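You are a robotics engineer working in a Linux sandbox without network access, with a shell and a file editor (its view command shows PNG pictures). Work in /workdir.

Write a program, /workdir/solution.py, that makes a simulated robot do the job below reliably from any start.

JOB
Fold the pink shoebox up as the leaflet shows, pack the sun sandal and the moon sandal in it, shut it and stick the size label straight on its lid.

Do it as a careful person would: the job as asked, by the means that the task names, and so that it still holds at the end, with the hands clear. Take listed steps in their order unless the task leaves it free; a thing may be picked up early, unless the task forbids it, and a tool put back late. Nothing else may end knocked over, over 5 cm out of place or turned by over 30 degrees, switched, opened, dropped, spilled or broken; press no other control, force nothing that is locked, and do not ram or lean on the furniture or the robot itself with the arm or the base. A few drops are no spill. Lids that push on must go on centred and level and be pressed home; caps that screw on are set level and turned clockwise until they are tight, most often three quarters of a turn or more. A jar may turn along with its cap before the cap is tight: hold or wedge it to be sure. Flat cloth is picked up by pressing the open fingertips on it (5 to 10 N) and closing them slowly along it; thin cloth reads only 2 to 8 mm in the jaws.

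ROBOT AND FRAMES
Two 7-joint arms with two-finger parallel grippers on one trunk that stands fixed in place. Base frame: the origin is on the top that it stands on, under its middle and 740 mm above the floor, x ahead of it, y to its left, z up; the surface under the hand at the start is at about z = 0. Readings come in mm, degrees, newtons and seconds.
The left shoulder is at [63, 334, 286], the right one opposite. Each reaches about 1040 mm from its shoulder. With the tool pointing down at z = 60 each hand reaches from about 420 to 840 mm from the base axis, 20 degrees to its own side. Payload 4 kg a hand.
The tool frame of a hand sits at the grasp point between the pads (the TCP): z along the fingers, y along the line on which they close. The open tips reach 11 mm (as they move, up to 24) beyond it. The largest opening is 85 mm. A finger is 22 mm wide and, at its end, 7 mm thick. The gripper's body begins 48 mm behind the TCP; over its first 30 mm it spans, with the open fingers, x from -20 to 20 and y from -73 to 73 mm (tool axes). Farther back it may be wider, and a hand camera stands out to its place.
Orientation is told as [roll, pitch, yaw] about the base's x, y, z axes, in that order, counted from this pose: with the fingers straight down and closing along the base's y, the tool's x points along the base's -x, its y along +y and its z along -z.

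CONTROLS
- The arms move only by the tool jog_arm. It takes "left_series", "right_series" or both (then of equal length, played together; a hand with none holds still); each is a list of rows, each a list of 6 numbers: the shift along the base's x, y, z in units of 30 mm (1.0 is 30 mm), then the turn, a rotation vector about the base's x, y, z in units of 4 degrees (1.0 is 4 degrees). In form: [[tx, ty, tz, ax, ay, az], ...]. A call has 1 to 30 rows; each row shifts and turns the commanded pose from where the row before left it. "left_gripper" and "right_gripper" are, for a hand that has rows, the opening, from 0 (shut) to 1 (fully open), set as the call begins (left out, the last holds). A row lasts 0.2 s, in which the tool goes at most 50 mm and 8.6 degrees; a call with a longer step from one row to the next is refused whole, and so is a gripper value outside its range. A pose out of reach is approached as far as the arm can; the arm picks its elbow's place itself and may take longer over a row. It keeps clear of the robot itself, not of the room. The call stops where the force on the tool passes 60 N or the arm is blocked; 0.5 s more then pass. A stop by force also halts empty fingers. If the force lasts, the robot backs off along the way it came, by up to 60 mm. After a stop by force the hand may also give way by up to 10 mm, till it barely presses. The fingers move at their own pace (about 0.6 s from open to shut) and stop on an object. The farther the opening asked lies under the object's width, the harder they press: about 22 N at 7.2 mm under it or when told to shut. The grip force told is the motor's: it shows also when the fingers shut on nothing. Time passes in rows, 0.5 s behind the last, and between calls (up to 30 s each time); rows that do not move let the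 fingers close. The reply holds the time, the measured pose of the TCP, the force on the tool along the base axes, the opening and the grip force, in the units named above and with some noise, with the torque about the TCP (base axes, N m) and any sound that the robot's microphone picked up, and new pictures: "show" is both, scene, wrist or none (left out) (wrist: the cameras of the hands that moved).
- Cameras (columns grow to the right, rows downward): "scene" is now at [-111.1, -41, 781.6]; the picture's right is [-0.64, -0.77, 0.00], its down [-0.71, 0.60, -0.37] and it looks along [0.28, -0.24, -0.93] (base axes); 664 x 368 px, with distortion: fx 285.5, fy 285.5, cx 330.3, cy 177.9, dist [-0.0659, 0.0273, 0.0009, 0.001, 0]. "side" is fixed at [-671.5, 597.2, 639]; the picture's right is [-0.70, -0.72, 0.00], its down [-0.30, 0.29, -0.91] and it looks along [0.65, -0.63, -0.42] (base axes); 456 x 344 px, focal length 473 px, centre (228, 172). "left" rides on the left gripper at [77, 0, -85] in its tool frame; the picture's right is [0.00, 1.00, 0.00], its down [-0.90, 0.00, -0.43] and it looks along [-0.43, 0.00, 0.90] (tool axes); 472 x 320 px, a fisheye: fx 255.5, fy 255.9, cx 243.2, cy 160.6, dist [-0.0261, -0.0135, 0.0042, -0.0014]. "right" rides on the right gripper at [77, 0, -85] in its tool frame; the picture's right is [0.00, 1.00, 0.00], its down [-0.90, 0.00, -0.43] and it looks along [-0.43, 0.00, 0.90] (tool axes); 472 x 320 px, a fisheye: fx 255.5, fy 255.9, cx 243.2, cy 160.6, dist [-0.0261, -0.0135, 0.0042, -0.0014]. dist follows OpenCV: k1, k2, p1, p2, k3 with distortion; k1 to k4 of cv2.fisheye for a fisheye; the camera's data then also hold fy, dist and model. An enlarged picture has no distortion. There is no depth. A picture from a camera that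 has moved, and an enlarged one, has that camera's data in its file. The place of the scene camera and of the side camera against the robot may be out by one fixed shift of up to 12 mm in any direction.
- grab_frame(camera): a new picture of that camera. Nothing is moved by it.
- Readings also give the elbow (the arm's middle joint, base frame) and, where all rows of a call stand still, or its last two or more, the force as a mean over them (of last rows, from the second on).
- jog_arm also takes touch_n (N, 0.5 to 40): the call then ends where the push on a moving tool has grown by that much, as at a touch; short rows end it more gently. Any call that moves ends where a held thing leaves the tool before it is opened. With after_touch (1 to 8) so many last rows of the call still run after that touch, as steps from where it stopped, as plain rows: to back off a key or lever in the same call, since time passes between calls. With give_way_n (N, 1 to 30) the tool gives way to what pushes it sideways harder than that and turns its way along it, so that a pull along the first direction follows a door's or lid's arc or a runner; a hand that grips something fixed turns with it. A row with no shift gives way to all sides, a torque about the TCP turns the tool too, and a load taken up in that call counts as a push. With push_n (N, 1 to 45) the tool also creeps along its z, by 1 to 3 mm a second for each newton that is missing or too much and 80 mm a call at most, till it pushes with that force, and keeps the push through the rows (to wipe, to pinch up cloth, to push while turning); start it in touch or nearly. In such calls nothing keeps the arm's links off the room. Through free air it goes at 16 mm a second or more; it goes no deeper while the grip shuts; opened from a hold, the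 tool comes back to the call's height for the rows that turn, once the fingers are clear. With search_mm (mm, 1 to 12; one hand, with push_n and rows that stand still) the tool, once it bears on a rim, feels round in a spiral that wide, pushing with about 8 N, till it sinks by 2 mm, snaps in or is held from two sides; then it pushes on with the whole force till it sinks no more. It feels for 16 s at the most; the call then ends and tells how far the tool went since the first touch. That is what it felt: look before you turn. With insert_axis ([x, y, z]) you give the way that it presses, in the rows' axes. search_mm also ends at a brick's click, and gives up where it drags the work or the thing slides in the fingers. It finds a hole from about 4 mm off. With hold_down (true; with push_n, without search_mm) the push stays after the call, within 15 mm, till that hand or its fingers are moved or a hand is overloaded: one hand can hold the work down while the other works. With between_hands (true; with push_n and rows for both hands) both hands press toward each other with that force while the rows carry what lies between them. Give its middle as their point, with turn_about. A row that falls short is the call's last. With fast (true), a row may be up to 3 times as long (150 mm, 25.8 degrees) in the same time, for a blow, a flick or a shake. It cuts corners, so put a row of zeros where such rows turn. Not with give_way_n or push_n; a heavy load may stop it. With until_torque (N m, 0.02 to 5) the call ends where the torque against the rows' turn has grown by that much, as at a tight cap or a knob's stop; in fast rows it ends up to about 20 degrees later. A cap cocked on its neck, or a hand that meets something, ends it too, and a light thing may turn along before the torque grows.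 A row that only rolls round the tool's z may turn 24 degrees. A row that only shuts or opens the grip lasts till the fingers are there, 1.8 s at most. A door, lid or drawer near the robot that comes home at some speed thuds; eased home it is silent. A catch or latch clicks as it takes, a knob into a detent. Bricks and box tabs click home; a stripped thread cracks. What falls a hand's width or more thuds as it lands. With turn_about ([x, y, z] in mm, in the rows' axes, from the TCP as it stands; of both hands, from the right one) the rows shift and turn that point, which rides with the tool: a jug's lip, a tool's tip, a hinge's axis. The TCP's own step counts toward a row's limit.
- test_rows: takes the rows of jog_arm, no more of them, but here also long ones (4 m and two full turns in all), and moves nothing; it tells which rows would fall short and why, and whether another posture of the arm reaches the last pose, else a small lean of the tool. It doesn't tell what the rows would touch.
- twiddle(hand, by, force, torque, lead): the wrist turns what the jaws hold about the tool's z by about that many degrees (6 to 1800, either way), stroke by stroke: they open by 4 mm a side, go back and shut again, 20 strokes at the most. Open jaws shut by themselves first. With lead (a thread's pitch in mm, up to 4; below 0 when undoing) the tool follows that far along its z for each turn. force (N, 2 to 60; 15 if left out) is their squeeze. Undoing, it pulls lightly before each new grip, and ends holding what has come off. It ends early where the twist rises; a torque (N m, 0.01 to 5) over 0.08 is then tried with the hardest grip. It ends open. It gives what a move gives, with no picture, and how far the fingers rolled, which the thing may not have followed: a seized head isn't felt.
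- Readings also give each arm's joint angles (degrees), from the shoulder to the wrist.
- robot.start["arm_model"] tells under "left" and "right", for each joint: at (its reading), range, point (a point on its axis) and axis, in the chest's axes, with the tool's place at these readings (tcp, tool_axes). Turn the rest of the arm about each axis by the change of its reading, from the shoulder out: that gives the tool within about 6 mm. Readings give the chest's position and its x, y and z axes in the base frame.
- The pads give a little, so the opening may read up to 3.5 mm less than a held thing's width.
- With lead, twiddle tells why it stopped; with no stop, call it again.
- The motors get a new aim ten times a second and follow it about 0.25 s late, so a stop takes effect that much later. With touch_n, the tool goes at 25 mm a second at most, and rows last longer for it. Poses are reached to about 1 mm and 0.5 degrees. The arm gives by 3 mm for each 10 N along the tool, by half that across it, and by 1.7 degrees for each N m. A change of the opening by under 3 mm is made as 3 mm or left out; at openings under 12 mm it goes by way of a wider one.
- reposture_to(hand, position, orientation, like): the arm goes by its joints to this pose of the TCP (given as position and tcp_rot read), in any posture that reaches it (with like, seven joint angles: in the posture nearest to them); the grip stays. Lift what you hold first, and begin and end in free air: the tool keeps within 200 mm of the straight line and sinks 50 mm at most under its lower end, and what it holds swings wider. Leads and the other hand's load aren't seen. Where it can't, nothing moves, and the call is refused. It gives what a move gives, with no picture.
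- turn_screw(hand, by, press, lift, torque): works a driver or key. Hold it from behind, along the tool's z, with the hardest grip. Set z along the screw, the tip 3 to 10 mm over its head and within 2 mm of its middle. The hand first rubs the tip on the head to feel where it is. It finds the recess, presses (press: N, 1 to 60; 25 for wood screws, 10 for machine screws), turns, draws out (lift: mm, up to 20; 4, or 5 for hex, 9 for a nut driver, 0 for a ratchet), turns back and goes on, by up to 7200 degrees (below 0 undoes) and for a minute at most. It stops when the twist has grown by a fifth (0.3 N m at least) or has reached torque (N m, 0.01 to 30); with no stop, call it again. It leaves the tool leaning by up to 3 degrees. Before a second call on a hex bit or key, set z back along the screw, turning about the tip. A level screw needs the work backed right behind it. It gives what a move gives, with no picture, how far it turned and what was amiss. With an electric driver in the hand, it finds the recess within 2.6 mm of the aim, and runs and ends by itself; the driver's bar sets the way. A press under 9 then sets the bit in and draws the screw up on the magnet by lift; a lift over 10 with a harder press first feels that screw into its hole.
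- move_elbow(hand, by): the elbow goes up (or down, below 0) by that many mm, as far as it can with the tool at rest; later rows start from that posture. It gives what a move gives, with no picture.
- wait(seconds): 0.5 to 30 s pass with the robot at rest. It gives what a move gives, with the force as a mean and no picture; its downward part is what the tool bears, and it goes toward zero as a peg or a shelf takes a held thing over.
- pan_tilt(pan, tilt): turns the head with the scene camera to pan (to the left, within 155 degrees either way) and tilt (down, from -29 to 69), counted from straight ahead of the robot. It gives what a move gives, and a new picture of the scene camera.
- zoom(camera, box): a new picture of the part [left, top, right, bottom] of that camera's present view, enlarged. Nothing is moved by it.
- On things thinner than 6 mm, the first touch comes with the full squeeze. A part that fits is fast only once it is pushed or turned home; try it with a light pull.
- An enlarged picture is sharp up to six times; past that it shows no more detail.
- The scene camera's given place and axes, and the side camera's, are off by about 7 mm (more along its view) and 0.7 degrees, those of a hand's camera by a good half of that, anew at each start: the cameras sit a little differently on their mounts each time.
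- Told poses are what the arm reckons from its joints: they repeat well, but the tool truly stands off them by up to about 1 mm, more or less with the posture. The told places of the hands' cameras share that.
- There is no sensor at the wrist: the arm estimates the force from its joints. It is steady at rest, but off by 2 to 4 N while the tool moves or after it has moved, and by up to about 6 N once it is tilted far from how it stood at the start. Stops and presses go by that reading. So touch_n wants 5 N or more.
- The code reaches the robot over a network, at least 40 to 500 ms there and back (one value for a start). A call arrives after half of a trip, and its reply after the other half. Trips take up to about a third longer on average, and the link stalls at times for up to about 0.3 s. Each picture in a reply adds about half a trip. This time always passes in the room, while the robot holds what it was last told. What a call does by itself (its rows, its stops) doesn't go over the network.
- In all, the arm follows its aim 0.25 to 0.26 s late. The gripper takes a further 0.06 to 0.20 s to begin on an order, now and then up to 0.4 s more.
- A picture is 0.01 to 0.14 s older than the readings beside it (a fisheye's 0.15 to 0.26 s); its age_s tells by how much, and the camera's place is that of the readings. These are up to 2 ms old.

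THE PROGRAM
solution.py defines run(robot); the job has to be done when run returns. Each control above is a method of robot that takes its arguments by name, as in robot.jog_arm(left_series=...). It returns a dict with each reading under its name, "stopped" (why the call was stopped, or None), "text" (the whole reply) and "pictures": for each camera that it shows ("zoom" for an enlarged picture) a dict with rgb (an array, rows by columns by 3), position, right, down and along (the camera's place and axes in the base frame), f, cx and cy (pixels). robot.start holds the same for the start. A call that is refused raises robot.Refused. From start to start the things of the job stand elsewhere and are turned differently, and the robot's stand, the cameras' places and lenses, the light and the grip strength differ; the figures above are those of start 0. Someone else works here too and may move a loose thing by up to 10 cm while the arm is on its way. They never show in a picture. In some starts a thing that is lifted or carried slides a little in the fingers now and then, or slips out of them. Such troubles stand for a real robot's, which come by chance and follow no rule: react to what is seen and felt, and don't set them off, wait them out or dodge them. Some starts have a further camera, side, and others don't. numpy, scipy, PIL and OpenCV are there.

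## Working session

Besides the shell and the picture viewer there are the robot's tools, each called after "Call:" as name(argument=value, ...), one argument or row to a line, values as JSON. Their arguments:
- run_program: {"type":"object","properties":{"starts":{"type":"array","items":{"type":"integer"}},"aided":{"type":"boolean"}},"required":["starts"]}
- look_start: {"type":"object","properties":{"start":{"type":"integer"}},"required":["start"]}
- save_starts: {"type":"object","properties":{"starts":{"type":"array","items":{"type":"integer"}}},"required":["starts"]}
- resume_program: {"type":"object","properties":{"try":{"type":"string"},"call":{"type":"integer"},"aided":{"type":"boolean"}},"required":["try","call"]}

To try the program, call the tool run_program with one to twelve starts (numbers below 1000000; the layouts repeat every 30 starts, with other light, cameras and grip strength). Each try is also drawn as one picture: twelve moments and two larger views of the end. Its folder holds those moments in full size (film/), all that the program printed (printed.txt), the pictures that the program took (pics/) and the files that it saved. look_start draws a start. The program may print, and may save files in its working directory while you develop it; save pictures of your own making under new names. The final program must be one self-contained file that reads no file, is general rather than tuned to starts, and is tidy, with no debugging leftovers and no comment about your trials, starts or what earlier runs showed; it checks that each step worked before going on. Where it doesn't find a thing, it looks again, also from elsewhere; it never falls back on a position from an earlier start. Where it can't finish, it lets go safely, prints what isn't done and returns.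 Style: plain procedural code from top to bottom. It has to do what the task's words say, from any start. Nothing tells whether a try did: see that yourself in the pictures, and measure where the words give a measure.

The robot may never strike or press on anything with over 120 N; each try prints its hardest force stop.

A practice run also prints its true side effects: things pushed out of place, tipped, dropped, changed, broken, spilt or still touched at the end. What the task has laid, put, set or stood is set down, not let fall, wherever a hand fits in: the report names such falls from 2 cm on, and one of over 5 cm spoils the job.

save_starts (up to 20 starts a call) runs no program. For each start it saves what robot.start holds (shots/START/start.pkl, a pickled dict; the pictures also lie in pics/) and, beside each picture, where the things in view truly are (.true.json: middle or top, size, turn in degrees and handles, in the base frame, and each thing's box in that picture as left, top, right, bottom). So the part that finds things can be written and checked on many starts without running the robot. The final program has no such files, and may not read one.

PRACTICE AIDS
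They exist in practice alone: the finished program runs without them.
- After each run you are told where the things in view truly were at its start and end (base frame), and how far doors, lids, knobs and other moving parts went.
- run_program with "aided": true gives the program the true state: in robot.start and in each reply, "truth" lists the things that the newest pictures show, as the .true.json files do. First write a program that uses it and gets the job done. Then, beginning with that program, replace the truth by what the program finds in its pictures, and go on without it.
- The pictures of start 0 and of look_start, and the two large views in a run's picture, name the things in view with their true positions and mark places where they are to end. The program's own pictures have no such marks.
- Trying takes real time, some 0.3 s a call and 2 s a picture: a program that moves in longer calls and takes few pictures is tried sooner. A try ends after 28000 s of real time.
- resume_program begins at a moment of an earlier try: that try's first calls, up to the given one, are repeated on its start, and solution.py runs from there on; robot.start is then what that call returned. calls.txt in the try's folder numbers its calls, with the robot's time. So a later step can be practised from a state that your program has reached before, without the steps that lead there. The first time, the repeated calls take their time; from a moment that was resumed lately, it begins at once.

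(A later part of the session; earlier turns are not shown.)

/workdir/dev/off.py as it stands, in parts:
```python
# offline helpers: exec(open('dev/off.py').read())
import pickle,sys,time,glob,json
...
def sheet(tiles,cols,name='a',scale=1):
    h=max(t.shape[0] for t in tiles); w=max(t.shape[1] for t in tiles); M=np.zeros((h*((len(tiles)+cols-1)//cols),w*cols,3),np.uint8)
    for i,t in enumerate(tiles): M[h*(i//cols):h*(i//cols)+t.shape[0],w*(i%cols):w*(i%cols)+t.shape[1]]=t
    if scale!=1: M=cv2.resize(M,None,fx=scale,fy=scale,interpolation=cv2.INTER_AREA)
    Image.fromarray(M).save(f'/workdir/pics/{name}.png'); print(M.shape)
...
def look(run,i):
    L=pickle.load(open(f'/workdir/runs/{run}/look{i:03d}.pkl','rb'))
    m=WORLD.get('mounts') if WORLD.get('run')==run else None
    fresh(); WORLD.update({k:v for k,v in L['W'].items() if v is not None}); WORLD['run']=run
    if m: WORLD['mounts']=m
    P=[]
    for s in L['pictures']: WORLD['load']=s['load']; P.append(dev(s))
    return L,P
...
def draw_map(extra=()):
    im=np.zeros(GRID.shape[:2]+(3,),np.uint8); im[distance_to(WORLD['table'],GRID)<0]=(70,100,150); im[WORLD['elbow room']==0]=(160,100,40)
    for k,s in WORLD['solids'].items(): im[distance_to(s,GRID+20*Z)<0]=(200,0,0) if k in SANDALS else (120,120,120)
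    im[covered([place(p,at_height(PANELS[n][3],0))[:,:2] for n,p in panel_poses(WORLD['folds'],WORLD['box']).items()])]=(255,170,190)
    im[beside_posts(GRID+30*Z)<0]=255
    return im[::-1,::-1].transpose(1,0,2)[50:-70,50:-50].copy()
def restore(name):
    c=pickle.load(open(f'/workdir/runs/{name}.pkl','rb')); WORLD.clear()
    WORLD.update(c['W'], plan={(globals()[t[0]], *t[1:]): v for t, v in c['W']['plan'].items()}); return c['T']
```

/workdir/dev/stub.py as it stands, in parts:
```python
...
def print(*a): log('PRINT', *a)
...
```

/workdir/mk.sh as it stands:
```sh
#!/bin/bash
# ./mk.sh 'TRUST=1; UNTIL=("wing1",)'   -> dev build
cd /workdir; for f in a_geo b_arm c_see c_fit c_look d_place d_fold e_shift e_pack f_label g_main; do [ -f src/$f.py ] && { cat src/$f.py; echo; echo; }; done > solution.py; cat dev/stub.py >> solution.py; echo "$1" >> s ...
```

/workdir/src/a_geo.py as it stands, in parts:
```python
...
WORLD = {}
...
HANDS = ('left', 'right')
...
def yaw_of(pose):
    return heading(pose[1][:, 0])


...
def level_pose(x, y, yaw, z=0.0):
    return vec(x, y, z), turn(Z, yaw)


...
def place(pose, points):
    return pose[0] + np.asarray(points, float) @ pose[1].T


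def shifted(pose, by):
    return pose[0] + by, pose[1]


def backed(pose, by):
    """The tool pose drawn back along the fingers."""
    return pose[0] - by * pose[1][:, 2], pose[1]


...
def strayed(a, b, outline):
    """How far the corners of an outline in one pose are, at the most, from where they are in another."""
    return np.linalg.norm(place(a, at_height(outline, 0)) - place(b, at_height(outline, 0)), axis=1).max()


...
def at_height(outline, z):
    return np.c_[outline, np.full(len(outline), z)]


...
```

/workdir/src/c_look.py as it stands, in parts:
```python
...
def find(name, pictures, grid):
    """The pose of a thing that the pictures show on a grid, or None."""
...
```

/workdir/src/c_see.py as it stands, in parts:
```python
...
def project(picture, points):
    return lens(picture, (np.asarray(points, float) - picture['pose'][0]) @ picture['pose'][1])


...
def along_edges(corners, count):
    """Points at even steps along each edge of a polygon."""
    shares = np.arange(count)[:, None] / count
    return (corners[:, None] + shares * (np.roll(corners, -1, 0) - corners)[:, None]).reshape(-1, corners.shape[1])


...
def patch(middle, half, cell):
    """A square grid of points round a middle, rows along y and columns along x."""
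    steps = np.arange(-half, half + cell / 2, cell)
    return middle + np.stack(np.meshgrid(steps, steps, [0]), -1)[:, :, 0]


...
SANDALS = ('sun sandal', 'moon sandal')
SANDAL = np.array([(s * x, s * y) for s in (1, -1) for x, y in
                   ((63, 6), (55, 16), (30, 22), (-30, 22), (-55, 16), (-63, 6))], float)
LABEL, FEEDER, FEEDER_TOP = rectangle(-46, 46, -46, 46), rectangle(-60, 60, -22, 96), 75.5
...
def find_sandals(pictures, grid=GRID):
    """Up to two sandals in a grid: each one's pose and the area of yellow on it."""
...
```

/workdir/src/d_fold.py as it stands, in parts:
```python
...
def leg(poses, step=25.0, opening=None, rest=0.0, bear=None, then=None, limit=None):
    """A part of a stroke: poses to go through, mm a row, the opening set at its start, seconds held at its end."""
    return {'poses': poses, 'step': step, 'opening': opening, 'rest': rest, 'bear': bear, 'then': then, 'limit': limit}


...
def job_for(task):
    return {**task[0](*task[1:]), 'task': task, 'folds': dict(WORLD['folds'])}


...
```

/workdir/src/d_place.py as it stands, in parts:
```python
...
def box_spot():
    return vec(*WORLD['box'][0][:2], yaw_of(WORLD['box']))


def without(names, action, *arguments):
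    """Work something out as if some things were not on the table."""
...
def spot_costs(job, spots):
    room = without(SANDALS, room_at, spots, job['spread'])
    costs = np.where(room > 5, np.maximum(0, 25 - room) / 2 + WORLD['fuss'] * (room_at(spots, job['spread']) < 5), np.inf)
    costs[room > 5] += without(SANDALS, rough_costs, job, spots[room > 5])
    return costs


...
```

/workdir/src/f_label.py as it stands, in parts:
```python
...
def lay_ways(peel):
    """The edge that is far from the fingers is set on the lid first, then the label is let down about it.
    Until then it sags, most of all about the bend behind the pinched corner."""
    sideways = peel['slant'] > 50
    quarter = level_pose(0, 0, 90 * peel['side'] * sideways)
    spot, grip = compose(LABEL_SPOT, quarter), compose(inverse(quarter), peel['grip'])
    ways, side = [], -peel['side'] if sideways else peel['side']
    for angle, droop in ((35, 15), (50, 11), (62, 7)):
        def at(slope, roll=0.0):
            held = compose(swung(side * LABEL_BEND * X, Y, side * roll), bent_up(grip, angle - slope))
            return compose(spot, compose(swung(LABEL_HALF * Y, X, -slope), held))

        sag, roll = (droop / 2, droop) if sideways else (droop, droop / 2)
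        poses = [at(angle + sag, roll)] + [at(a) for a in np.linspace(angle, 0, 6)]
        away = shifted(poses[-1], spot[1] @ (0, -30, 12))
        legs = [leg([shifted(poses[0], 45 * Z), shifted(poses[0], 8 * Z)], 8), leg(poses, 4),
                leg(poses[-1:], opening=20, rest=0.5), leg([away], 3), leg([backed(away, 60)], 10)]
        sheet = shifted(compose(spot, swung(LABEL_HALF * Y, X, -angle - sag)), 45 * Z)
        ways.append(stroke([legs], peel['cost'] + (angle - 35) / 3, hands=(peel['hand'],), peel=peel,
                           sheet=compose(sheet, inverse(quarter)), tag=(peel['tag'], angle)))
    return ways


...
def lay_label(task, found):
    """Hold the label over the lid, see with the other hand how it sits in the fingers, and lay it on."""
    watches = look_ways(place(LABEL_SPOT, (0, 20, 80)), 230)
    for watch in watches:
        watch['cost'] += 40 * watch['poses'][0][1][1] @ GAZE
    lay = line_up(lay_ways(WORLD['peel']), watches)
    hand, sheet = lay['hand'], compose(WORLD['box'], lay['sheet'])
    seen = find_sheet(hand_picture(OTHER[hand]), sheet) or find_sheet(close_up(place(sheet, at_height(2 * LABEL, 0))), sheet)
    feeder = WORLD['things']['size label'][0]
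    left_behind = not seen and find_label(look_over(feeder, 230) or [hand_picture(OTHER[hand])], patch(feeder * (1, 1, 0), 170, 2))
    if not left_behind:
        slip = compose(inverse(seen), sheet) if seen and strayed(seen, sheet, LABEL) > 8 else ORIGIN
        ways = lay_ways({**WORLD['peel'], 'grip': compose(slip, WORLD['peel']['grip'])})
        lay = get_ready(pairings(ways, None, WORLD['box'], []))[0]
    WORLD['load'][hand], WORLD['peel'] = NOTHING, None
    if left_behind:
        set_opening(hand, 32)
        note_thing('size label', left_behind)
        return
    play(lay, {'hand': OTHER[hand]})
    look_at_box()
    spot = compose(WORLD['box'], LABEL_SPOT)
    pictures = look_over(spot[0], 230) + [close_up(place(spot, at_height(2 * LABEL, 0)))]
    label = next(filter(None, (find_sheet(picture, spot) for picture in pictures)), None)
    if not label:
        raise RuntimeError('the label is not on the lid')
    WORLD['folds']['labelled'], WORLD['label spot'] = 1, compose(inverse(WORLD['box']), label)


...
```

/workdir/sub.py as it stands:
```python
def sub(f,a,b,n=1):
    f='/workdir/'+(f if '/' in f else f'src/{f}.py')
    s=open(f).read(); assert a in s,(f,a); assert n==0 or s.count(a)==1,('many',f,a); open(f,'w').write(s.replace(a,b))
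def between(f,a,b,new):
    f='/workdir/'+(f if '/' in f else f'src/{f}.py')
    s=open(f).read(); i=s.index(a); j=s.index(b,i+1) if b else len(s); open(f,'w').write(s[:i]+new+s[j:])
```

View /workdir/pics/a.png

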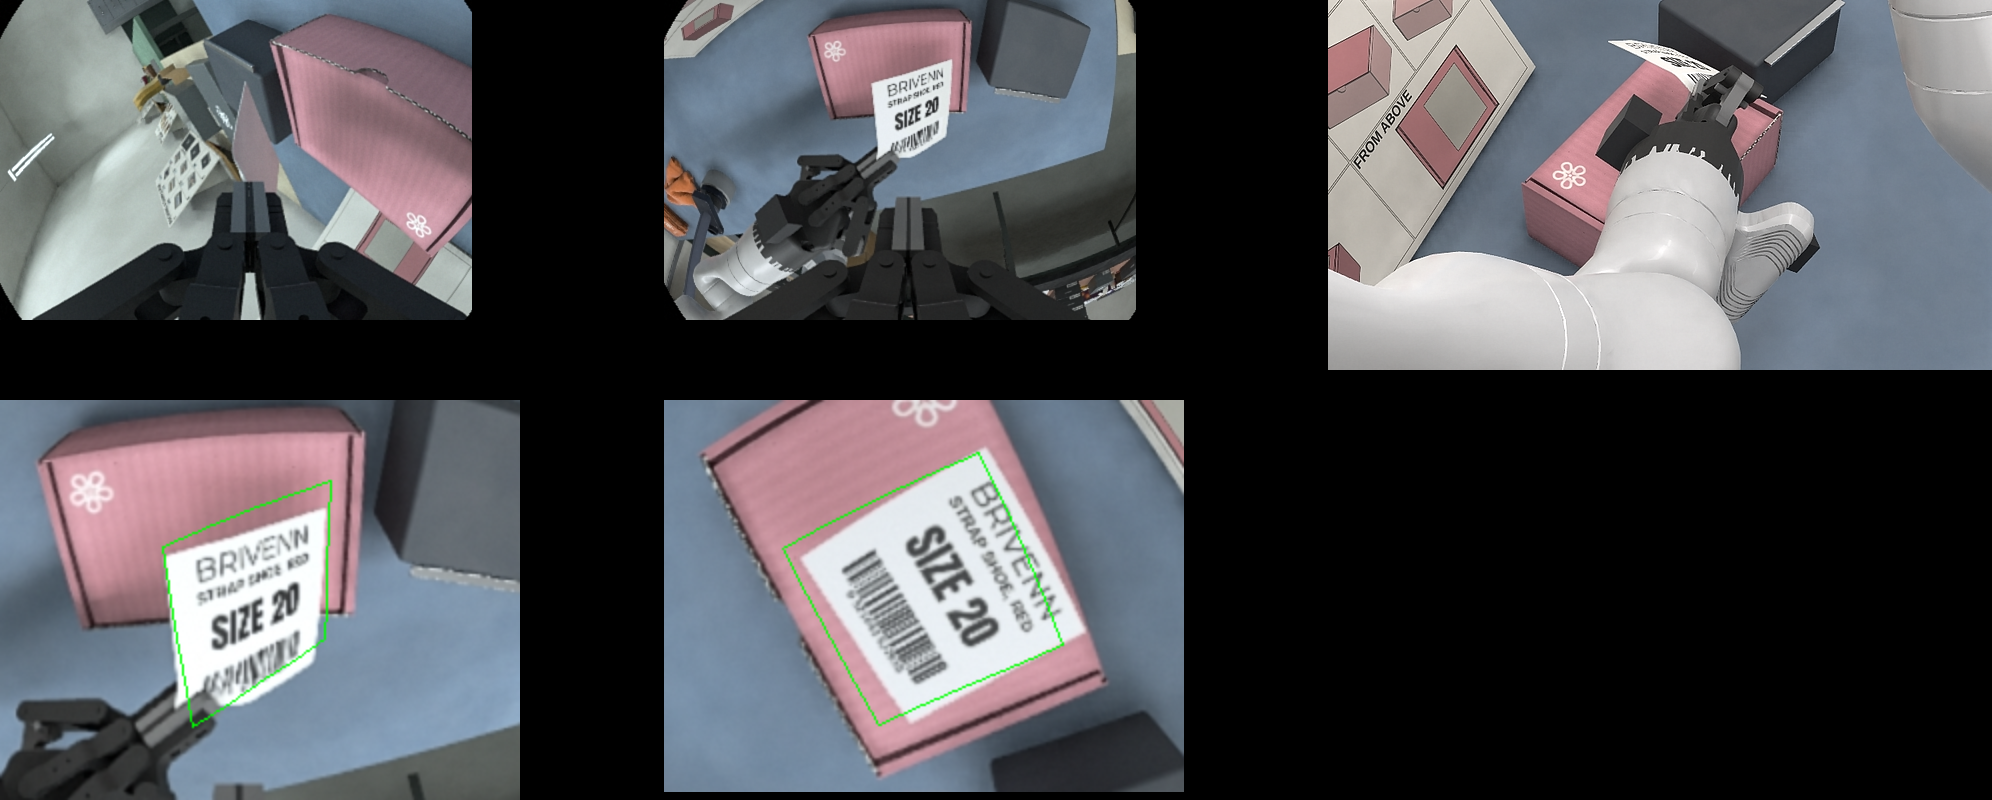

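```bash
cd /workdir && cat > /tmp/p.py <<'EOF'
exec(open('sub.py').read())
sub('f_label',"strayed(seen, sheet, LABEL) > 8","strayed(seen, sheet, LABEL) > 20")
sub('f_label',"""        away = shifted(poses[-1], spot[1] @ (0, -30, 12))
""","""        away = [shifted(poses[-1], spot[1] @ by) for by in ((0, -4, 5), (0, -30, 15))]
""")
sub('f_label',"leg(poses[-1:], opening=20, rest=0.5), leg([away], 3), leg([backed(away, 60)], 10)]","leg(poses[-1:], opening=15, rest=0.5), leg(away, 3), leg([backed(away[1], 60)], 10)]")
EOF
python3 /tmp/p.py; sleep 200; cat /tmp/dry.txt | tail -6; ps aux | grep dry.py | head
```

```text
Trying again: the hands find no way to the work.
19 FAIL press_lid a step does not come off, however often it is tried F P P D D D D D D D D 31 33 55 F S 17 12 F S 15 12 29 26 31 40 44 10 F S 46 26 29 7 12 8 t874 cpu89
16 ok F P P D D D D 36 34 F S 69 10 F S 23 F S 14 19 31 F S 57 40 55 57 17 54 58 18 F S 4 13 10 51 F 87 0 t1010 cpu77
4 ok F P P D D D 77 37 F S 60 F S 44 25 54 F S S! D S 16 40 F 68 40 F S 40 44 14 30 45 17 F S 3 21 6 F 82 F 101 4 t1053 cpu93
7 ok F P P D D D D D D 30 38 65 F S 11 20 F S 9 11 36 51 F S 43 27 39 14 46 F S 29 30 F S 10 24 10 F 72 F 122 13 t1016 cpu107
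14 ok F P P D D D 45 33 F S 64 F S 33 11 22 14 41 61 32 F 28 40 10 42 29 F S 12 F S 6 26 8 33 39 15 t1003 cpu89
agent    10708  0.0  0.0   4320  2664 ?        S    11:54   0:00 grep dry.py
```

```bash
cd /workdir && pkill -f dry.py; sleep 1; pkill -f dry.py; sleep 1; pkill -f dry.py; tail -2 /tmp/dry.txt; ./mk.sh 'TRUST=2; MOST=5; PATIENCE=900'
```

```text
7 ok F P P D D D D D D 30 38 65 F S 11 20 F S 9 11 36 51 F S 43 27 39 14 46 F S 29 30 F S 10 24 10 F 72 F 122 13 t1016 cpu107
14 ok F P P D D D 45 33 F S 64 F S 33 11 22 14 41 61 32 F 28 40 10 42 29 F S 12 F S 6 26 8 33 39 15 t1003 cpu89
```

Call:
run_program(
  starts=[79,52],
  aided=true,
)

```text
start 79: the program ran to its end; ended at 1529 s after 772 calls; force stops 0; side effects: none; picture: runs/072_start79/film.png
truly, at the start (base frame, mm): pink shoebox middle [404.0, 389.0, 1.0], turned 93.0 degrees; sun sandal middle [189.0, 113.0, 14.0], turned -178.0 degrees; pink shoebox inside top [400.0, 388.0, 2.0], turned 93.0 degrees; moon sandal middle [121.0, 232.0, 14.0], turned 103.0 degrees; size label middle [164.0, 675.0, 75.0], turned 61.0 degrees; pink shoebox right outer wall middle [397.0, 511.0, 1.0], turned to -0.0 degrees (shut 90.0, open 0.0); pink shoebox right wall top middle [395.0, 547.0, 1.0], turned to 0.0 degrees (shut 90.0, open 0.0); pink shoebox right front ear middle [490.0, 507.0, 1.0], turned to -0.0 degrees (shut 90.0, open 0.0); pink shoebox right back ear middle [305.0, 496.0, 1.0], turned to 0.0 degrees (shut 90.0, open 0.0); pink shoebox left inner wall middle [416.0, 194.0, 1.0], turned to 0.0 degrees (shut 90.0, open 0.0); pink shoebox front wall middle [497.0, 394.0, 1.0], turned to -0.0 degrees (shut 90.0, open 0.0); pink shoebox back wall middle [310.0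, 383.0, 1.0], turned to -0.0 degrees (shut 90.0, open 0.0); pink shoebox right inner wall middle [392.0, 583.0, 1.0], turned to 0.0 degrees (shut 90.0, open 0.0); pink shoebox left wall top middle [413.0, 230.0, 1.0], turned to 0.0 degrees (shut 90.0, open 0.0); pink shoebox left outer wall middle [411.0, 266.0, 1.0], turned to -0.0 degrees (shut 90.0, open 0.0); pink shoebox right lid wing middle [210.0, 483.0, 1.0], turned to 0.0 degrees (shut 90.0, open 0.0)
truly, at the end (base frame, mm): pink shoebox middle [321.0, 164.0, 1.0], turned -67.0 degrees; sun sandal middle [349.0, 177.0, 16.0], turned -157.0 degrees; pink shoebox inside top [325.0, 166.0, 2.0], turned -67.0 degrees; moon sandal middle [299.0, 154.0, 16.0], turned 23.0 degrees; size label middle [332.0, 150.0, 68.0], turned -65.0 degrees; pink shoebox lid middle [322.0, 165.0, 67.0], turned to 91.4 degrees (shut 90.0, open 0.0); pink shoebox left wall top middle [287.0, 244.0, 69.0], turned to 94.8 degrees (shut 90.0, open 0.0); pink shoebox right wall top middle [355.0, 85.0, 69.0], turned to 91.4 degrees (shut 90.0, open 0.0); pink shoebox back wall middle [376.0, 188.0, 35.0], turned to 90.6 degrees (shut 90.0, open 0.0); pink shoebox left lid wing middle [291.0, 235.0, 41.0], turned to 95.8 degrees (shut 90.0, open 0.0); pink shoebox left back ear middle [317.0, 256.0, 33.0], turned to 89.6 degrees (shut 90.0, open 0.0); pink shoebox left inner wall middle [288.0, 241.0, 35.0], turned to 84.6 degrees (shut 90.0, open 0.0); pink shoebox right lid wing middle [352.0, 93.0, 41.0], turned to 96.0 degrees (shut 90.0, open 0.0); pink shoebox left outer wall middle [286.0, 246.0, 35.0], turned to 89.6 degrees (shut 90.0, open 0.0); pink shoebox right back ear middle [385.0, 98.0, 33.0], turned to 89.5 degrees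 (shut 90.0, open 0.0); pink shoebox right inner wall middle [354.0, 88.0, 35.0], turned to 88.0 degrees (shut 90.0, open 0.0)
truly, parts that move: pink shoebox right outer wall turns from 90 (shut) to 0 (open) degrees: -0 at the start, -7.9 to 90.5 on the way, 89.6 at the end; pink shoebox right wall top turns from 90 (shut) to 0 (open) degrees: 0 at the start, -1.8 to 94.3 on the way, 91.4 at the end; pink shoebox right front ear turns from 90 (shut) to 0 (open) degrees: -0 at the start, -60.1 to 147.8 on the way, 89.5 at the end; pink shoebox right back ear turns from 90 (shut) to 0 (open) degrees: 0 at the start, -10.1 to 148 on the way, 89.5 at the end; pink shoebox left inner wall turns from 90 (shut) to 0 (open) degrees: 0 at the start, -0.2 to 139.3 on the way, 84.6 at the end; pink shoebox front wall turns from 90 (shut) to 0 (open) degrees: -0 at the start, -3.1 to 158.3 on the way, 89.4 at the end; pink shoebox back wall turns from 90 (shut) to 0 (open) degrees: -0 at the start, -2.9 to 143.2 on the way, 90.6 at the end; pink shoebox right inner wall turns from 90 (shut) to 0 (open) degrees: 0 at the start, -0.2 to 138.9 on the way, 88 at the end

start 52: the program ran to its end; ended at 622 s after 260 calls; force stops 0; side effects: none; picture: runs/072_start52/film.png
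truly, at the start (base frame, mm): pink shoebox middle [62.0, 167.0, 1.0], turned -99.0 degrees; sun sandal middle [251.0, 448.0, 14.0], turned -160.0 degrees; pink shoebox inside top [66.0, 166.0, 2.0], turned -99.0 degrees; moon sandal middle [253.0, 266.0, 16.0], turned -112.0 degrees; size label middle [248.0, -202.0, 75.0], turned -89.0 degrees; leaflet middle [508.0, 163.0, 133.0], turned -89.0 degrees; pink shoebox tuck flap middle [336.0, 125.0, 1.0], turned to 0.0 degrees (shut 90.0, open 0.0); pink shoebox right lid wing middle [232.0, 34.0, 1.0], turned to 0.0 degrees (shut 90.0, open 0.0); pink shoebox lid middle [247.0, 139.0, 1.0], turned to 0.0 degrees (shut 90.0, open 0.0); label feeder middle [285.0, -201.0, 38.0], turned -89.0 degrees; pink shoebox left lid wing middle [264.0, 243.0, 1.0], turned to -0.0 degrees (shut 90.0, open 0.0); pink shoebox right back ear middle [137.0, 42.0, 1.0], turned to 0.0 degrees (shut 90.0, open 0.0); pink shoebox back wall middle [155.0, 153.0, 1.0], turned to -0.0 degrees (shut 90.0, open 0.0); pink shoebox left back ear middle [171.0, 264.0, 1.0], turned to -0.0 degrees (shut 90.0, open 0.0); pink shoebox right outer wall middle [44.0, 46.0, 1.0], turned to -0.0 degrees (shut 90.0, open 0.0); pink shoebox right wall top middle [39.0, 10.0, 1.0], turned to 0.0 degrees (shut 90.0, open 0.0)
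truly, at the end (base frame, mm): pink shoebox middle [202.0, 455.0, 1.0], turned -177.0 degrees; sun sandal middle [469.0, -206.0, 14.0], turned 147.0 degrees; pink shoebox inside top [202.0, 451.0, 2.0], turned -177.0 degrees; moon sandal middle [468.0, 674.0, 14.0], turned -156.0 degrees; size label middle [248.0, -202.0, 75.0], turned -89.0 degrees; orange t-shirt middle [205.0, 754.0, 26.0], its own corners (two of the hem, then the upper outer ends) [[223.0, 746.0, 1.0], [189.0, 805.0, 1.0], [167.0, 841.0, 5.0], [271.0, 681.0, 1.0]], the middle of its top edge [205.0, 869.0, 1.0], 24% lying open; label feeder middle [285.0, -201.0, 38.0], turned -89.0 degrees; pink shoebox left front ear middle [304.0, 535.0, 35.0], turned to -40.6 degrees (shut 90.0, open 0.0); pink shoebox front wall middle [199.0, 511.0, 34.0], turned to 96.0 degrees (shut 90.0, open 0.0); pink shoebox left inner wall middle [396.0, 466.0, 1.0], turned to 0.2 degrees (shut 90.0, open 0.0); pink shoebox left wall top middle [360.0, 464.0, 1.0], turned to -0.0 degrees (shut 90.0, open 0.0); pink shoebox left outer wall middle [324.0, 462.0, 1.0], turned to 0.0 degrees (shut 90.0, open 0.0); sample box lid middle [353.0, -525.0, 16.0], turned 0.0 degrees; pink shoebox right front ear middle [91.0, 523.0, 35.0], turned to -40.6 degrees (shut 90.0, open 0.0); pink shoebox left back ear middle [320.0, 369.0, 1.0], turned to 0.2 degrees (shut 90.0, open 0.0)
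truly, parts that move: pink shoebox tuck flap turns from 90 (shut) to 0 (open) degrees: 0 at the start, 0 to 140 on the way, 77.9 at the end; pink shoebox right lid wing turns from 90 (shut) to 0 (open) degrees: 0 at the start, 0 to 0.2 on the way, 0.2 at the end; pink shoebox lid turns from 90 (shut) to 0 (open) degrees: 0 at the start, -0.1 to 0.1 on the way, 0 at the end; pink shoebox left lid wing turns from 90 (shut) to 0 (open) degrees: -0 at the start, -0 to 0.2 on the way, 0.2 at the end; pink shoebox right back ear turns from 90 (shut) to 0 (open) degrees: 0 at the start, 0 to 0.3 on the way, 0.3 at the end; pink shoebox back wall turns from 90 (shut) to 0 (open) degrees: -0 at the start, -1.5 to -0 on the way, -0 at the end; pink shoebox left back ear turns from 90 (shut) to 0 (open) degrees: -0 at the start, -0 to 0.2 on the way, 0.2 at the end; pink shoebox right outer wall turns from 90 (shut) to 0 (open) degrees: -0 at the start, -4.7 to 0.1 on the way, 0 at the end
```

```bash
cd /workdir; ./lg.py 072_start79 072_start52
```

```text
072_start79 sh[400,400](find1 true[404,389,1,93,0]) si[165,675] su[195,114] mo[125,233]
front_wall#29 F[274,310,-18] <r23/59> su[191,118]<r23/41> su[298,-85]<l66/22> mo[125,233] REF REF<l51/47> mo[-111,768]<l10/58>D <l3/60>D <l44/12>D <l3/58>D <r36/23>D <r11/54>D <l24/27>D <l3/58>D <l43/14>D <l7/58>D <r13/58>D <r17/49 l9/38>
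front_wall#221 F[274,323,-10] <r16/49 l5/38> front=94 fe+=-32 fe-=-32 
tuck_lift#241 <l1/36 r14/34> tuck=81 
back_wall#259 <l8/45 r33/9> back=68 lid=-48 tuck=43 
earfr1#281 F[335,244,-60] <r5/48>S <r4/37 l8/36> front=87 fe+=84 
earba1#312 <r8/31 l5/38> lid=-52 be+=85 
earfr-1#331 F[397,182,-99] <r5/64> L48err[-2.9,0.3,0.2] S <l5/37 r12/32> fe-=85 
earba-1#363 <l6/32 r10/31> be-=85 
side_crease1#382 F[399,183,-99] <r4/42> find53sun? find54sun? su[294,-89]<r8/44> find56sun? find57sun? su[294,-89]<r2/35> find59sun? find60sun? su[294,-89]<r2/35> find62sun? find63sun? su[294,-89]<r54/8 l19/19> o+=43 i+=64 
side_roll1#448 <r22/32 l3/40> click,click back=90 fe+=90 be+=90 o+=90 r+=92 i+=87 
side_crease-1#471 <l2/45 r29/12> o-=45 i-=67 
side_roll-1#494 <l30/15 r14/50> STOP#508:left click,click lid=-57 fe-=90 be-=90 o-=90 r-=95 i-=84 
packsu#517 <l9/35> su[292,-91]<l35/68>
nudge#534 <l10/27> su[421,192]B[0,28,16]
packmo#549 <l24/35> mo[-111,770]<l45/60> STOP#565:touch 
wing1#567 <r10/39 l3/52> w+=97 
wing-1#584 <l7/38 r9/50> w-=96 
raise_lid#601 F[344,198,-47] <l7/95> front=90 L85err[0.7,1.8,0.9] S <l6/120> lid=20 
tuck_in#626 <r4/78 l7/42> lid=72 tuck=103 L89err[0.5,2.6,0.2] 
press_lid#647 <r2/78> L90err[0.5,2.7,0.2] lid=92 tuck=88 
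label#660 <l7/84> si[171,677]
label#668 <l16/74 r0/159> |sheet94 None (true,[-489.4, 168.1, 85.4]),61.0,0,-47) |sheet95 None (true,[-489.4, 168.1, 85.4]),61.0,0,-47)<l13/92> |sheet97 None (true,[-489.9, 190.4, 6.4]),61.0,0,-47) |sheet98 None (true,[-489.9, 190.4, 6.4]),61.0,0,-47) |PRINT Trying again: the label is not on the lid. find99siz? si[164,675]
label#704 <l10/70> si[168,675]
label#711 <l18/70 r-1/160> |sheet104 ([-4., 5., 0.]),4.0) (true,[-1.2, 1.8,-2.3]),-45.0,47,-47)<l16/93> lid=80 tuck=98 L105err[0.9,0.1,-0.3]lid+11 |sheet106 ([1.,0.,0.]),4.0) (true,[-1.7, 3.5,10.4]),-65.0,10,-67)
rub#732 <l1/61> L107err[0.4,0.3,-0.2]lid+11 lid=91 tuck=88 |DONE t1529 real2523 cpu150

072_start52 sh[60,170] si[247,-202] su[252,449] mo[252,267]
front_wall#34 F[224,445,-179] <r21/60> su[250,451]<r26/43> su[473,-203]<l21/60> mo[254,265]<l22/64> mo[468,671]<l29/38>D <l40/27>D <l42/21>D <r10/37>D <l24/38>D <l25/27 r15/35> front=96 fe+=-41 fe-=-41 
tuck_lift#158 F[202,452,-177] <r6/55 l16/32> tuck=78 
back_wall#177 |PRINT Trying again: there is no place on the table where the hands can do it. find25sun? su[470,-208] mo[468,675] si[247,-204]
back_wall#198 |PRINT Trying again: there is no place on the table where the hands can do it. su[472,-210] find31moo? mo[466,672] si[249,-198] L34err[2.7,0.7,-0.2] 
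back_wall#217 |PRINT Trying again: there is no place on the table where the hands can do it. find35sun? su[470,-208] mo[468,674] si[247,-204] L39err[3.7,0.4,-0.2] 
back_wall#236 |PRINT Trying again: there is no place on the table where the hands can do it. su[470,-208] mo[470,670] si[247,-202]
back_wall#248 |PRINT Trying again: there is no place on the table where the hands can do it. su[468,-210] mo[464,678] si[247,-202]
back_wall#260 |all last): |File "solution.py",line 2569,in run |else: _run(robot) |~~~~^^^^^^^ |File "solution.py",line 2426,in run |work() |~~~~^^ |File "solution.py",line 2391,in work |jobs[0][do](jobs[0][task],jobs[0][ways] and settle_box(jobs[0][task],jobs)) |~~~~~~~~~~^^^^^^^^^^^^^^^^^^^^^^^ |File "solution.py",line 2532,in settle_box |if k > MOST or nm(task) in UNTIL: raise KeyboardInterrupt(dev stop) |^^^^^^^^^^^^^^^^^^^^^^^^^^^^^^^^^^^ |KeyboardInterrupt: dev stop
```

```bash
cd /workdir && cat > dev/finds.py <<'EOF'
# python3 dev/finds.py RUN id...  : pictures of find records with masks
exec(open('dev/off.py').read())
tiles=[]
for a in sys.argv[1:]:
    if not a.isdigit(): run=a; continue
    L,P=look(run,int(a))
    for p in P[:1]:
        im=p['rgb'].copy(); name=L['name']
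        g=patch(L['grid']*(1,1,0),170,2); pose=find(name,[p],g); t=L['T'].get(name)
        print(a,name,pose and (pose[0],round(yaw_of(pose))),t and (t['centre'],t['yaw']), name in SANDALS and [(q[0],round(y,3)) for q,y in find_sandals([p],g)])
        if pose: cv2.polylines(im,[project(p,place(pose,at_height(along_edges(LABEL,4) if name=='size label' else SANDAL,0 if name=='size label' else 14))).round().astype(np.int32)],True,(0,255,0))
        m=(p['rgb']*0.4).astype(np.uint8)
        for k,c in (('table',(0,0,160)),('red',(255,0,0)),('yellow',(255,255,0)),('white',(255,255,255)),('dark',(0,120,0))): m[p[k]]=c
        m[~p['clear']]//=3
        tiles+=[im,m]
sheet(tiles,4)
EOF
python3 dev/finds.py 072_start79 92 99 102 53 54 072_start52 25 31 33
```

```text
92 size label (array([171. , 677. ,  75.5]), 58) ([164.0, 675.0, 75.0], 61.0) False
99 size label None ([164.0, 675.0, 75.0], 61.0) False
102 size label (array([168. , 675. ,  75.5]), 58) ([164.0, 675.0, 75.0], 61.0) False
53 sun sandal None ([292.0, -87.0, 14.0], 87.0) [(array([292.5, -88.6,   0. ]), np.float64(0.0))]
54 sun sandal None ([292.0, -87.0, 14.0], 87.0) [(array([292.5, -88.6,   0. ]), np.float64(0.0))]
25 sun sandal None ([469.0, -206.0, 14.0], 147.0) []
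31 moon sandal None ([468.0, 674.0, 14.0], -156.0) []
33 size label (array([ 249. , -198. ,   75.5]), -88) ([248.0, -202.0, 75.0], -89.0) False
(1280, 1888, 3)
```

View /workdir/pics/a.png

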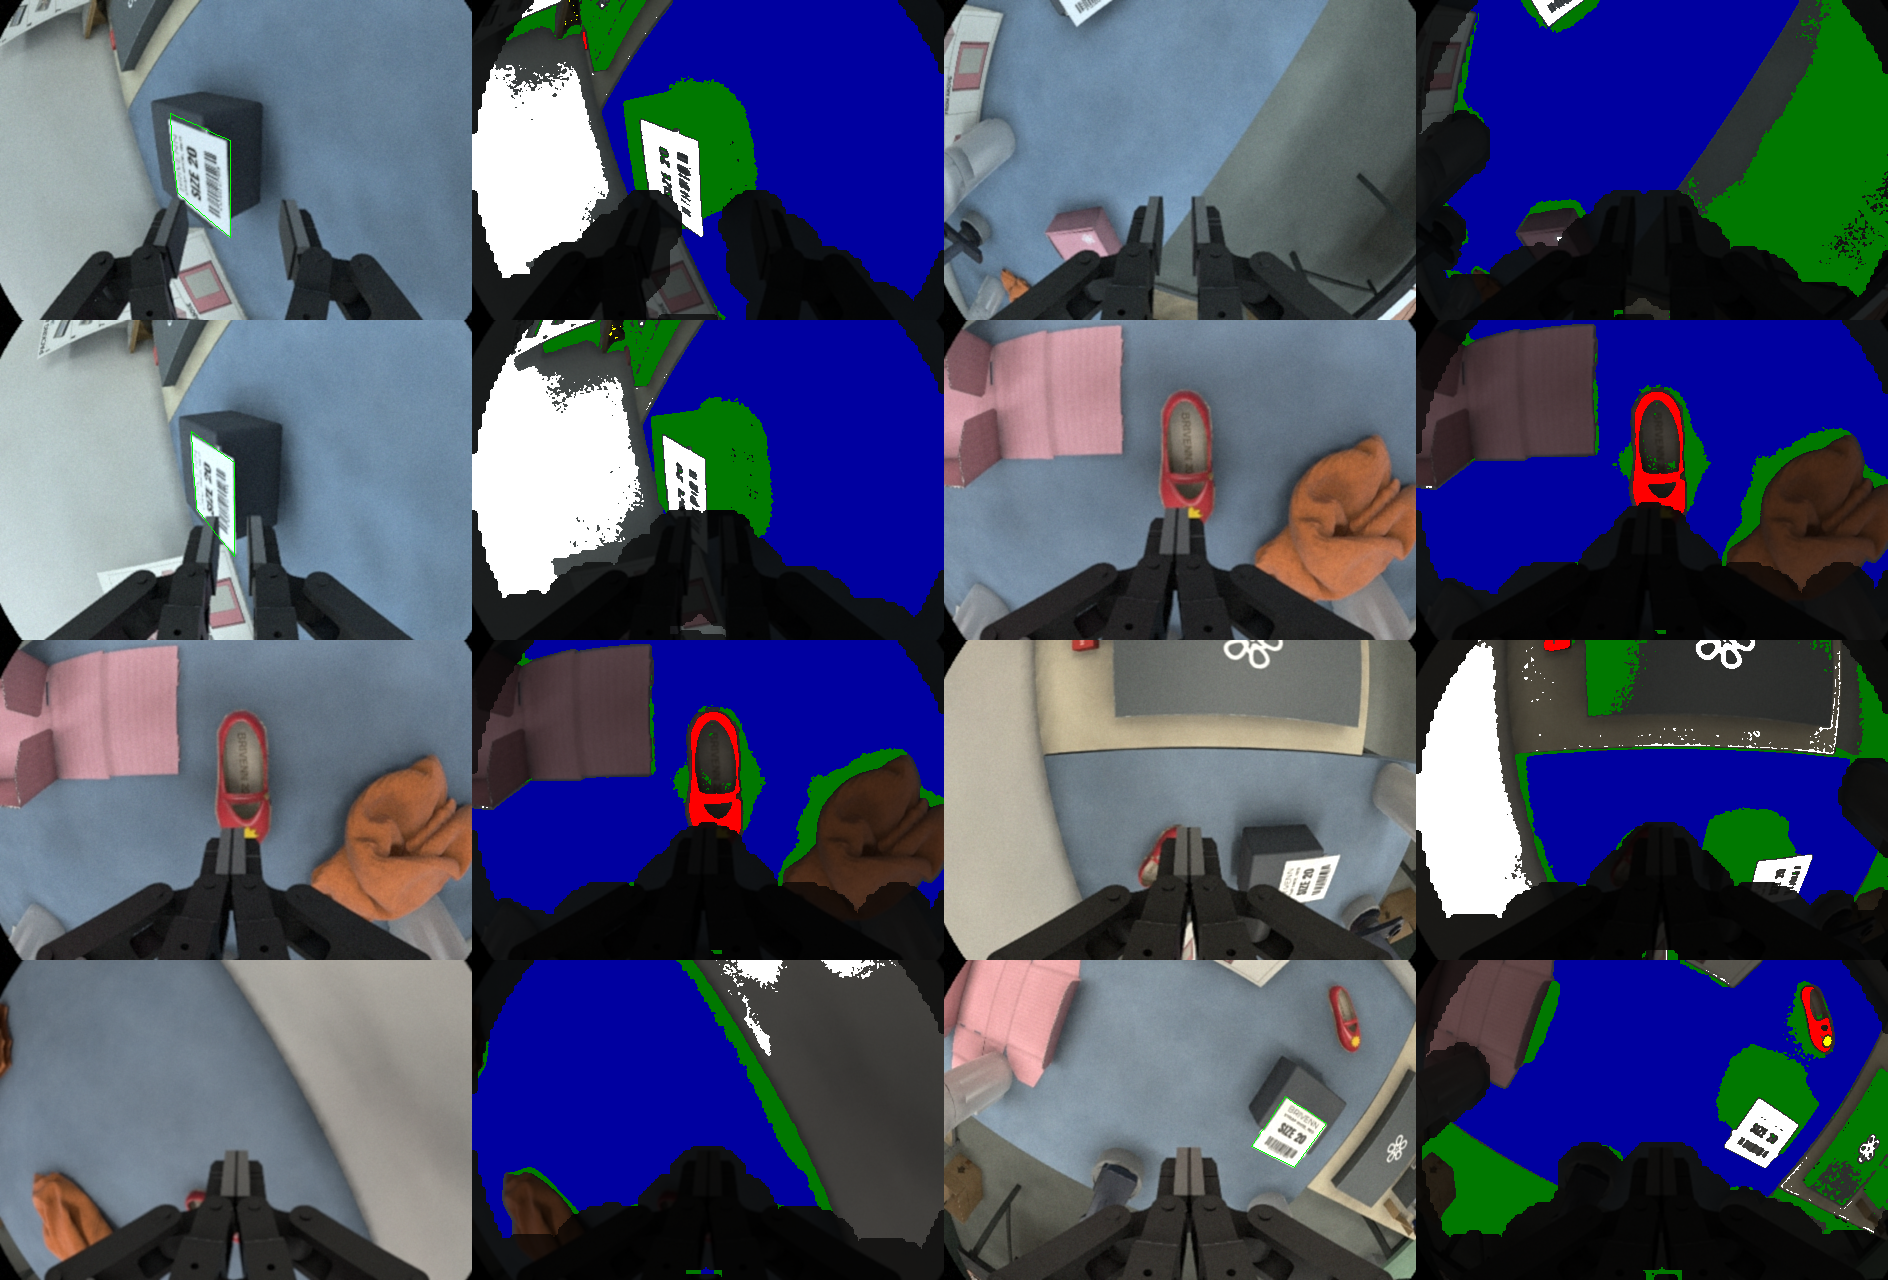

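```bash
cd /workdir && cat > /tmp/t5.py <<'EOF'
exec(open('dev/off.py').read())
T=restore('072_start52/at177')
print(box_spot(), {k:round(v) for k,v in WORLD['folds'].items() if abs(v)>2})
print({(k[0].__name__,*k[1:]):v.round() for k,v in WORLD['plan'].items()})
job=job_for((back_wall_job,))
near,far,_=without(SANDALS,travels); print(len(near),np.isfinite(far).sum())
s=near[np.isfinite(far)]; s=s[without(SANDALS,room_at,s,job['spread'])>5]; print(len(s))
s=WORLD['random'].permutation(s)[:2500]
c=np.concatenate([spot_costs(job,k) for k in np.array_split(s,6)]); print(np.isfinite(c).sum())
for i in np.argsort(c)[:40]:
    if np.isfinite(c[i]):
        f=without(SANDALS,pairings_at,s[i],[job]); print(s[i],round(c[i]),len(f) and (round(f[0][0]),[(w['hand'],w['tag']) for w in f[0][1:]]))
sheet([cv2.resize(draw_map(),None,fx=2,fy=2)],1)
EOF
python3 /tmp/t5.py; grep plan_spots runs/072_start52/log.txt
```

```text
[ 201.3  453.5 -176.8] {'front': 96, 'tuck': 79, ('front ear', 1): -40, ('front ear', -1): -41}
{('tuck_lift_job',): array([ 202.,  452., -177.]), ('back_wall_job',): array([ 124.,  196., -140.]), ('ear_job', 'front', 1): array([182., 108., -59.]), ('ear_job', 'back', 1): array([182., 108., -59.]), ('ear_job', 'front', -1): array([182., 108., -59.]), ('ear_job', 'back', -1): array([182., 108., -59.]), ('side_crease_job', 1): array([189., 222., -56.]), ('side_roll_job', 1): array([189., 222., -56.])}
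4347 4157
206
54
[ 141.3  193.5 -146.8] 13 0
[ 141.3  213.5 -146.8] 13 0
[ 281.3  393.5 -316.8] 13 0
[ 121.3  193.5 -136.8] 15 0
[ 301.3  393.5 -316.8] 15 0
[ 321.3  373.5 -316.8] 17 0
[ 301.3  373.5 -316.8] 17 0
[ 321.3  393.5 -316.8] 17 0
[ 101.3  193.5 -136.8] 19 0
[ 161.3  193.5 -146.8] 20 0
[ 121.3  213.5 -136.8] 20 0
[ 141.3  233.5 -146.8] 20 0
[ 161.3  213.5 -146.8] 20 0
[141.3  73.5 -36.8] 22 0
[ 141.3  193.5 -136.8] 22 0
[ 141.3  173.5 -136.8] 22 0
[ 141.3  213.5 -136.8] 23 0
[141.3  93.5 -36.8] 23 0
[ 141.3  173.5 -146.8] 23 0
[ 161.3  213.5 -156.8] 24 0
[ 161.3  233.5 -156.8] 24 0
[ 141.3  233.5 -156.8] 25 0
[ 161.3  173.5 -146.8] 25 0
[ 161.3  233.5 -146.8] 25 0
[ 101.3  213.5 -136.8] 27 0
[ 161.3  193.5 -156.8] 27 0
[ 141.3  233.5 -136.8] 28 0
[ 321.3  393.5 -306.8] 28 0
[ 341.3  413.5 -296.8] 28 0
[121.3  53.5 -36.8] 29 0
[ 321.3  453.5 -286.8] 29 0
[141.3  53.5 -36.8] 29 0
[ 141.3  113.5 -126.8] 30 0
[ 161.3  173.5 -156.8] 30 0
[ 161.3  253.5 -146.8] 30 0
[121.3  73.5 -36.8] 33 0
[ 121.3  193.5 -126.8] 33 0
[ 121.3  213.5 -126.8] 34 0
[ 141.3  133.5 -126.8] 35 0
[ 341.3  393.5 -296.8] 36 0
(842, 882, 3)
   plan_spots [[224,445,-179],[122,199,-134],[192,122,-58],[194,378,-85],[270,343,-84],[221,136,-95],[238,-3,-125]]
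   plan_spots [[202,452,-177],[124,196,-140],[182,108,-59],[189,222,-56]]
```

View /workdir/pics/a.png

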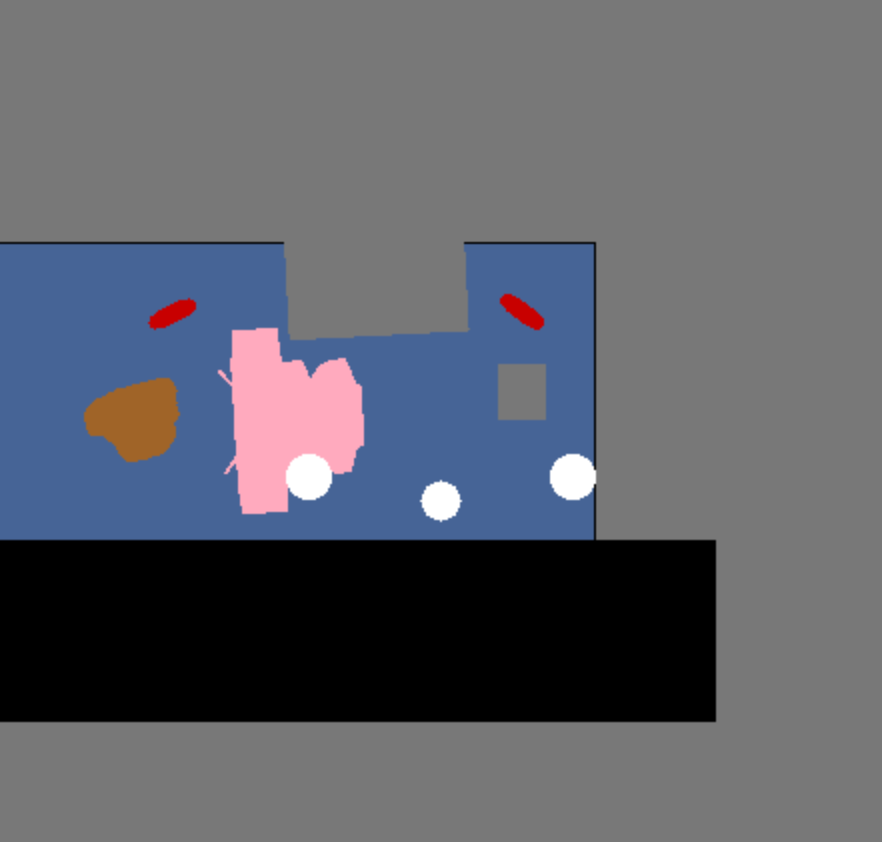

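```bash
cd /workdir && cat > /tmp/t5.py <<'EOF'
exec(open('dev/off.py').read())
T=restore('072_start52/at177')
for front in (96,90,100):
  WORLD['folds']['front']=front
  for spot in ([141.3,193.5,-146.8],[281.3,393.5,-316.8],[141.3,73.5,-36.8]):
    WORLD['box']=level_pose(*spot); job=job_for((back_wall_job,))
    for h in HANDS:
        a=without(SANDALS,options,h,job['ways'],WORLD['box'],job['card']); a0=without(SANDALS,options,h,job['ways'],WORLD['box'],[])
        b=without(SANDALS,options,h,job['holds'],WORLD['box'],job['swept']); b0=without(SANDALS,options,h,job['holds'],WORLD['box'],[])
        print(front,spot,h,len(a),len(a0),len(b),len(b0),[(w['tag'],round(w['cost']),round(w['room'])) for w in a[:1]+b[:2]])
EOF
python3 /tmp/t5.py
```

```text
96 [141.3, 193.5, -146.8] left 78 78 0 231 [((1, 0, 58), 18, 31)]
96 [141.3, 193.5, -146.8] right 32 32 8 467 [((-1, 0, 58), 13, 31), (((0, -28), 120, 15), 45, 8), (((0, -28), 120, 15), 47, 8)]
96 [281.3, 393.5, -316.8] left 20 20 8 500 [((1, 0, 58), 10, 36), (((0, -28), 60, 15), 49, 8), (((0, -28), 60, 15), 50, 8)]
96 [281.3, 393.5, -316.8] right 0 0 0 375 []
96 [141.3, 73.5, -36.8] left 3 3 17 347 [((1, 0, 58), 24, 21), (((0, -15), 120, 0), 45, 8), (((0, -15), 120, 0), 49, 8)]
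96 [141.3, 73.5, -36.8] right 0 0 19 485 [(((0, -15), 120, 0), 44, 8), (((0, -15), 120, 0), 45, 8)]
90 [141.3, 193.5, -146.8] left 78 78 0 231 [((1, 0, 58), 18, 31)]
90 [141.3, 193.5, -146.8] right 32 32 8 467 [((-1, 0, 58), 13, 31), (((0, -28), 120, 15), 45, 8), (((0, -28), 120, 15), 47, 8)]
90 [281.3, 393.5, -316.8] left 20 20 22 500 [((1, 0, 58), 10, 36), (((0, -15), 90, -15), 27, 14), (((0, -15), 90, -15), 28, 14)]
90 [281.3, 393.5, -316.8] right 0 0 20 375 [(((0, -15), 90, -15), 27, 14), (((0, -15), 270, 15), 29, 14)]
90 [141.3, 73.5, -36.8] left 3 3 17 347 [((1, 0, 58), 24, 21), (((0, -15), 120, 0), 45, 8), (((0, -15), 120, 0), 49, 8)]
90 [141.3, 73.5, -36.8] right 0 0 19 485 [(((0, -15), 120, 0), 44, 8), (((0, -15), 120, 0), 45, 8)]
100 [141.3, 193.5, -146.8] left 78 78 0 231 [((1, 0, 58), 18, 31)]
100 [141.3, 193.5, -146.8] right 32 32 8 467 [((-1, 0, 58), 13, 31), (((0, -28), 120, 15), 45, 8), (((0, -28), 120, 15), 47, 8)]
100 [281.3, 393.5, -316.8] left 20 20 8 500 [((1, 0, 58), 10, 36), (((0, -28), 60, 15), 49, 8), (((0, -28), 60, 15), 50, 8)]
100 [281.3, 393.5, -316.8] right 0 0 0 375 []
100 [141.3, 73.5, -36.8] left 3 3 9 347 [((1, 0, 58), 24, 21), (((0, -28), 60, 15), 49, 8), (((0, -28), 60, 15), 51, 8)]
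100 [141.3, 73.5, -36.8] right 0 0 13 485 [(((0, -28), 60, 15), 46, 8), (((0, -28), 60, 15), 47, 8)]
```

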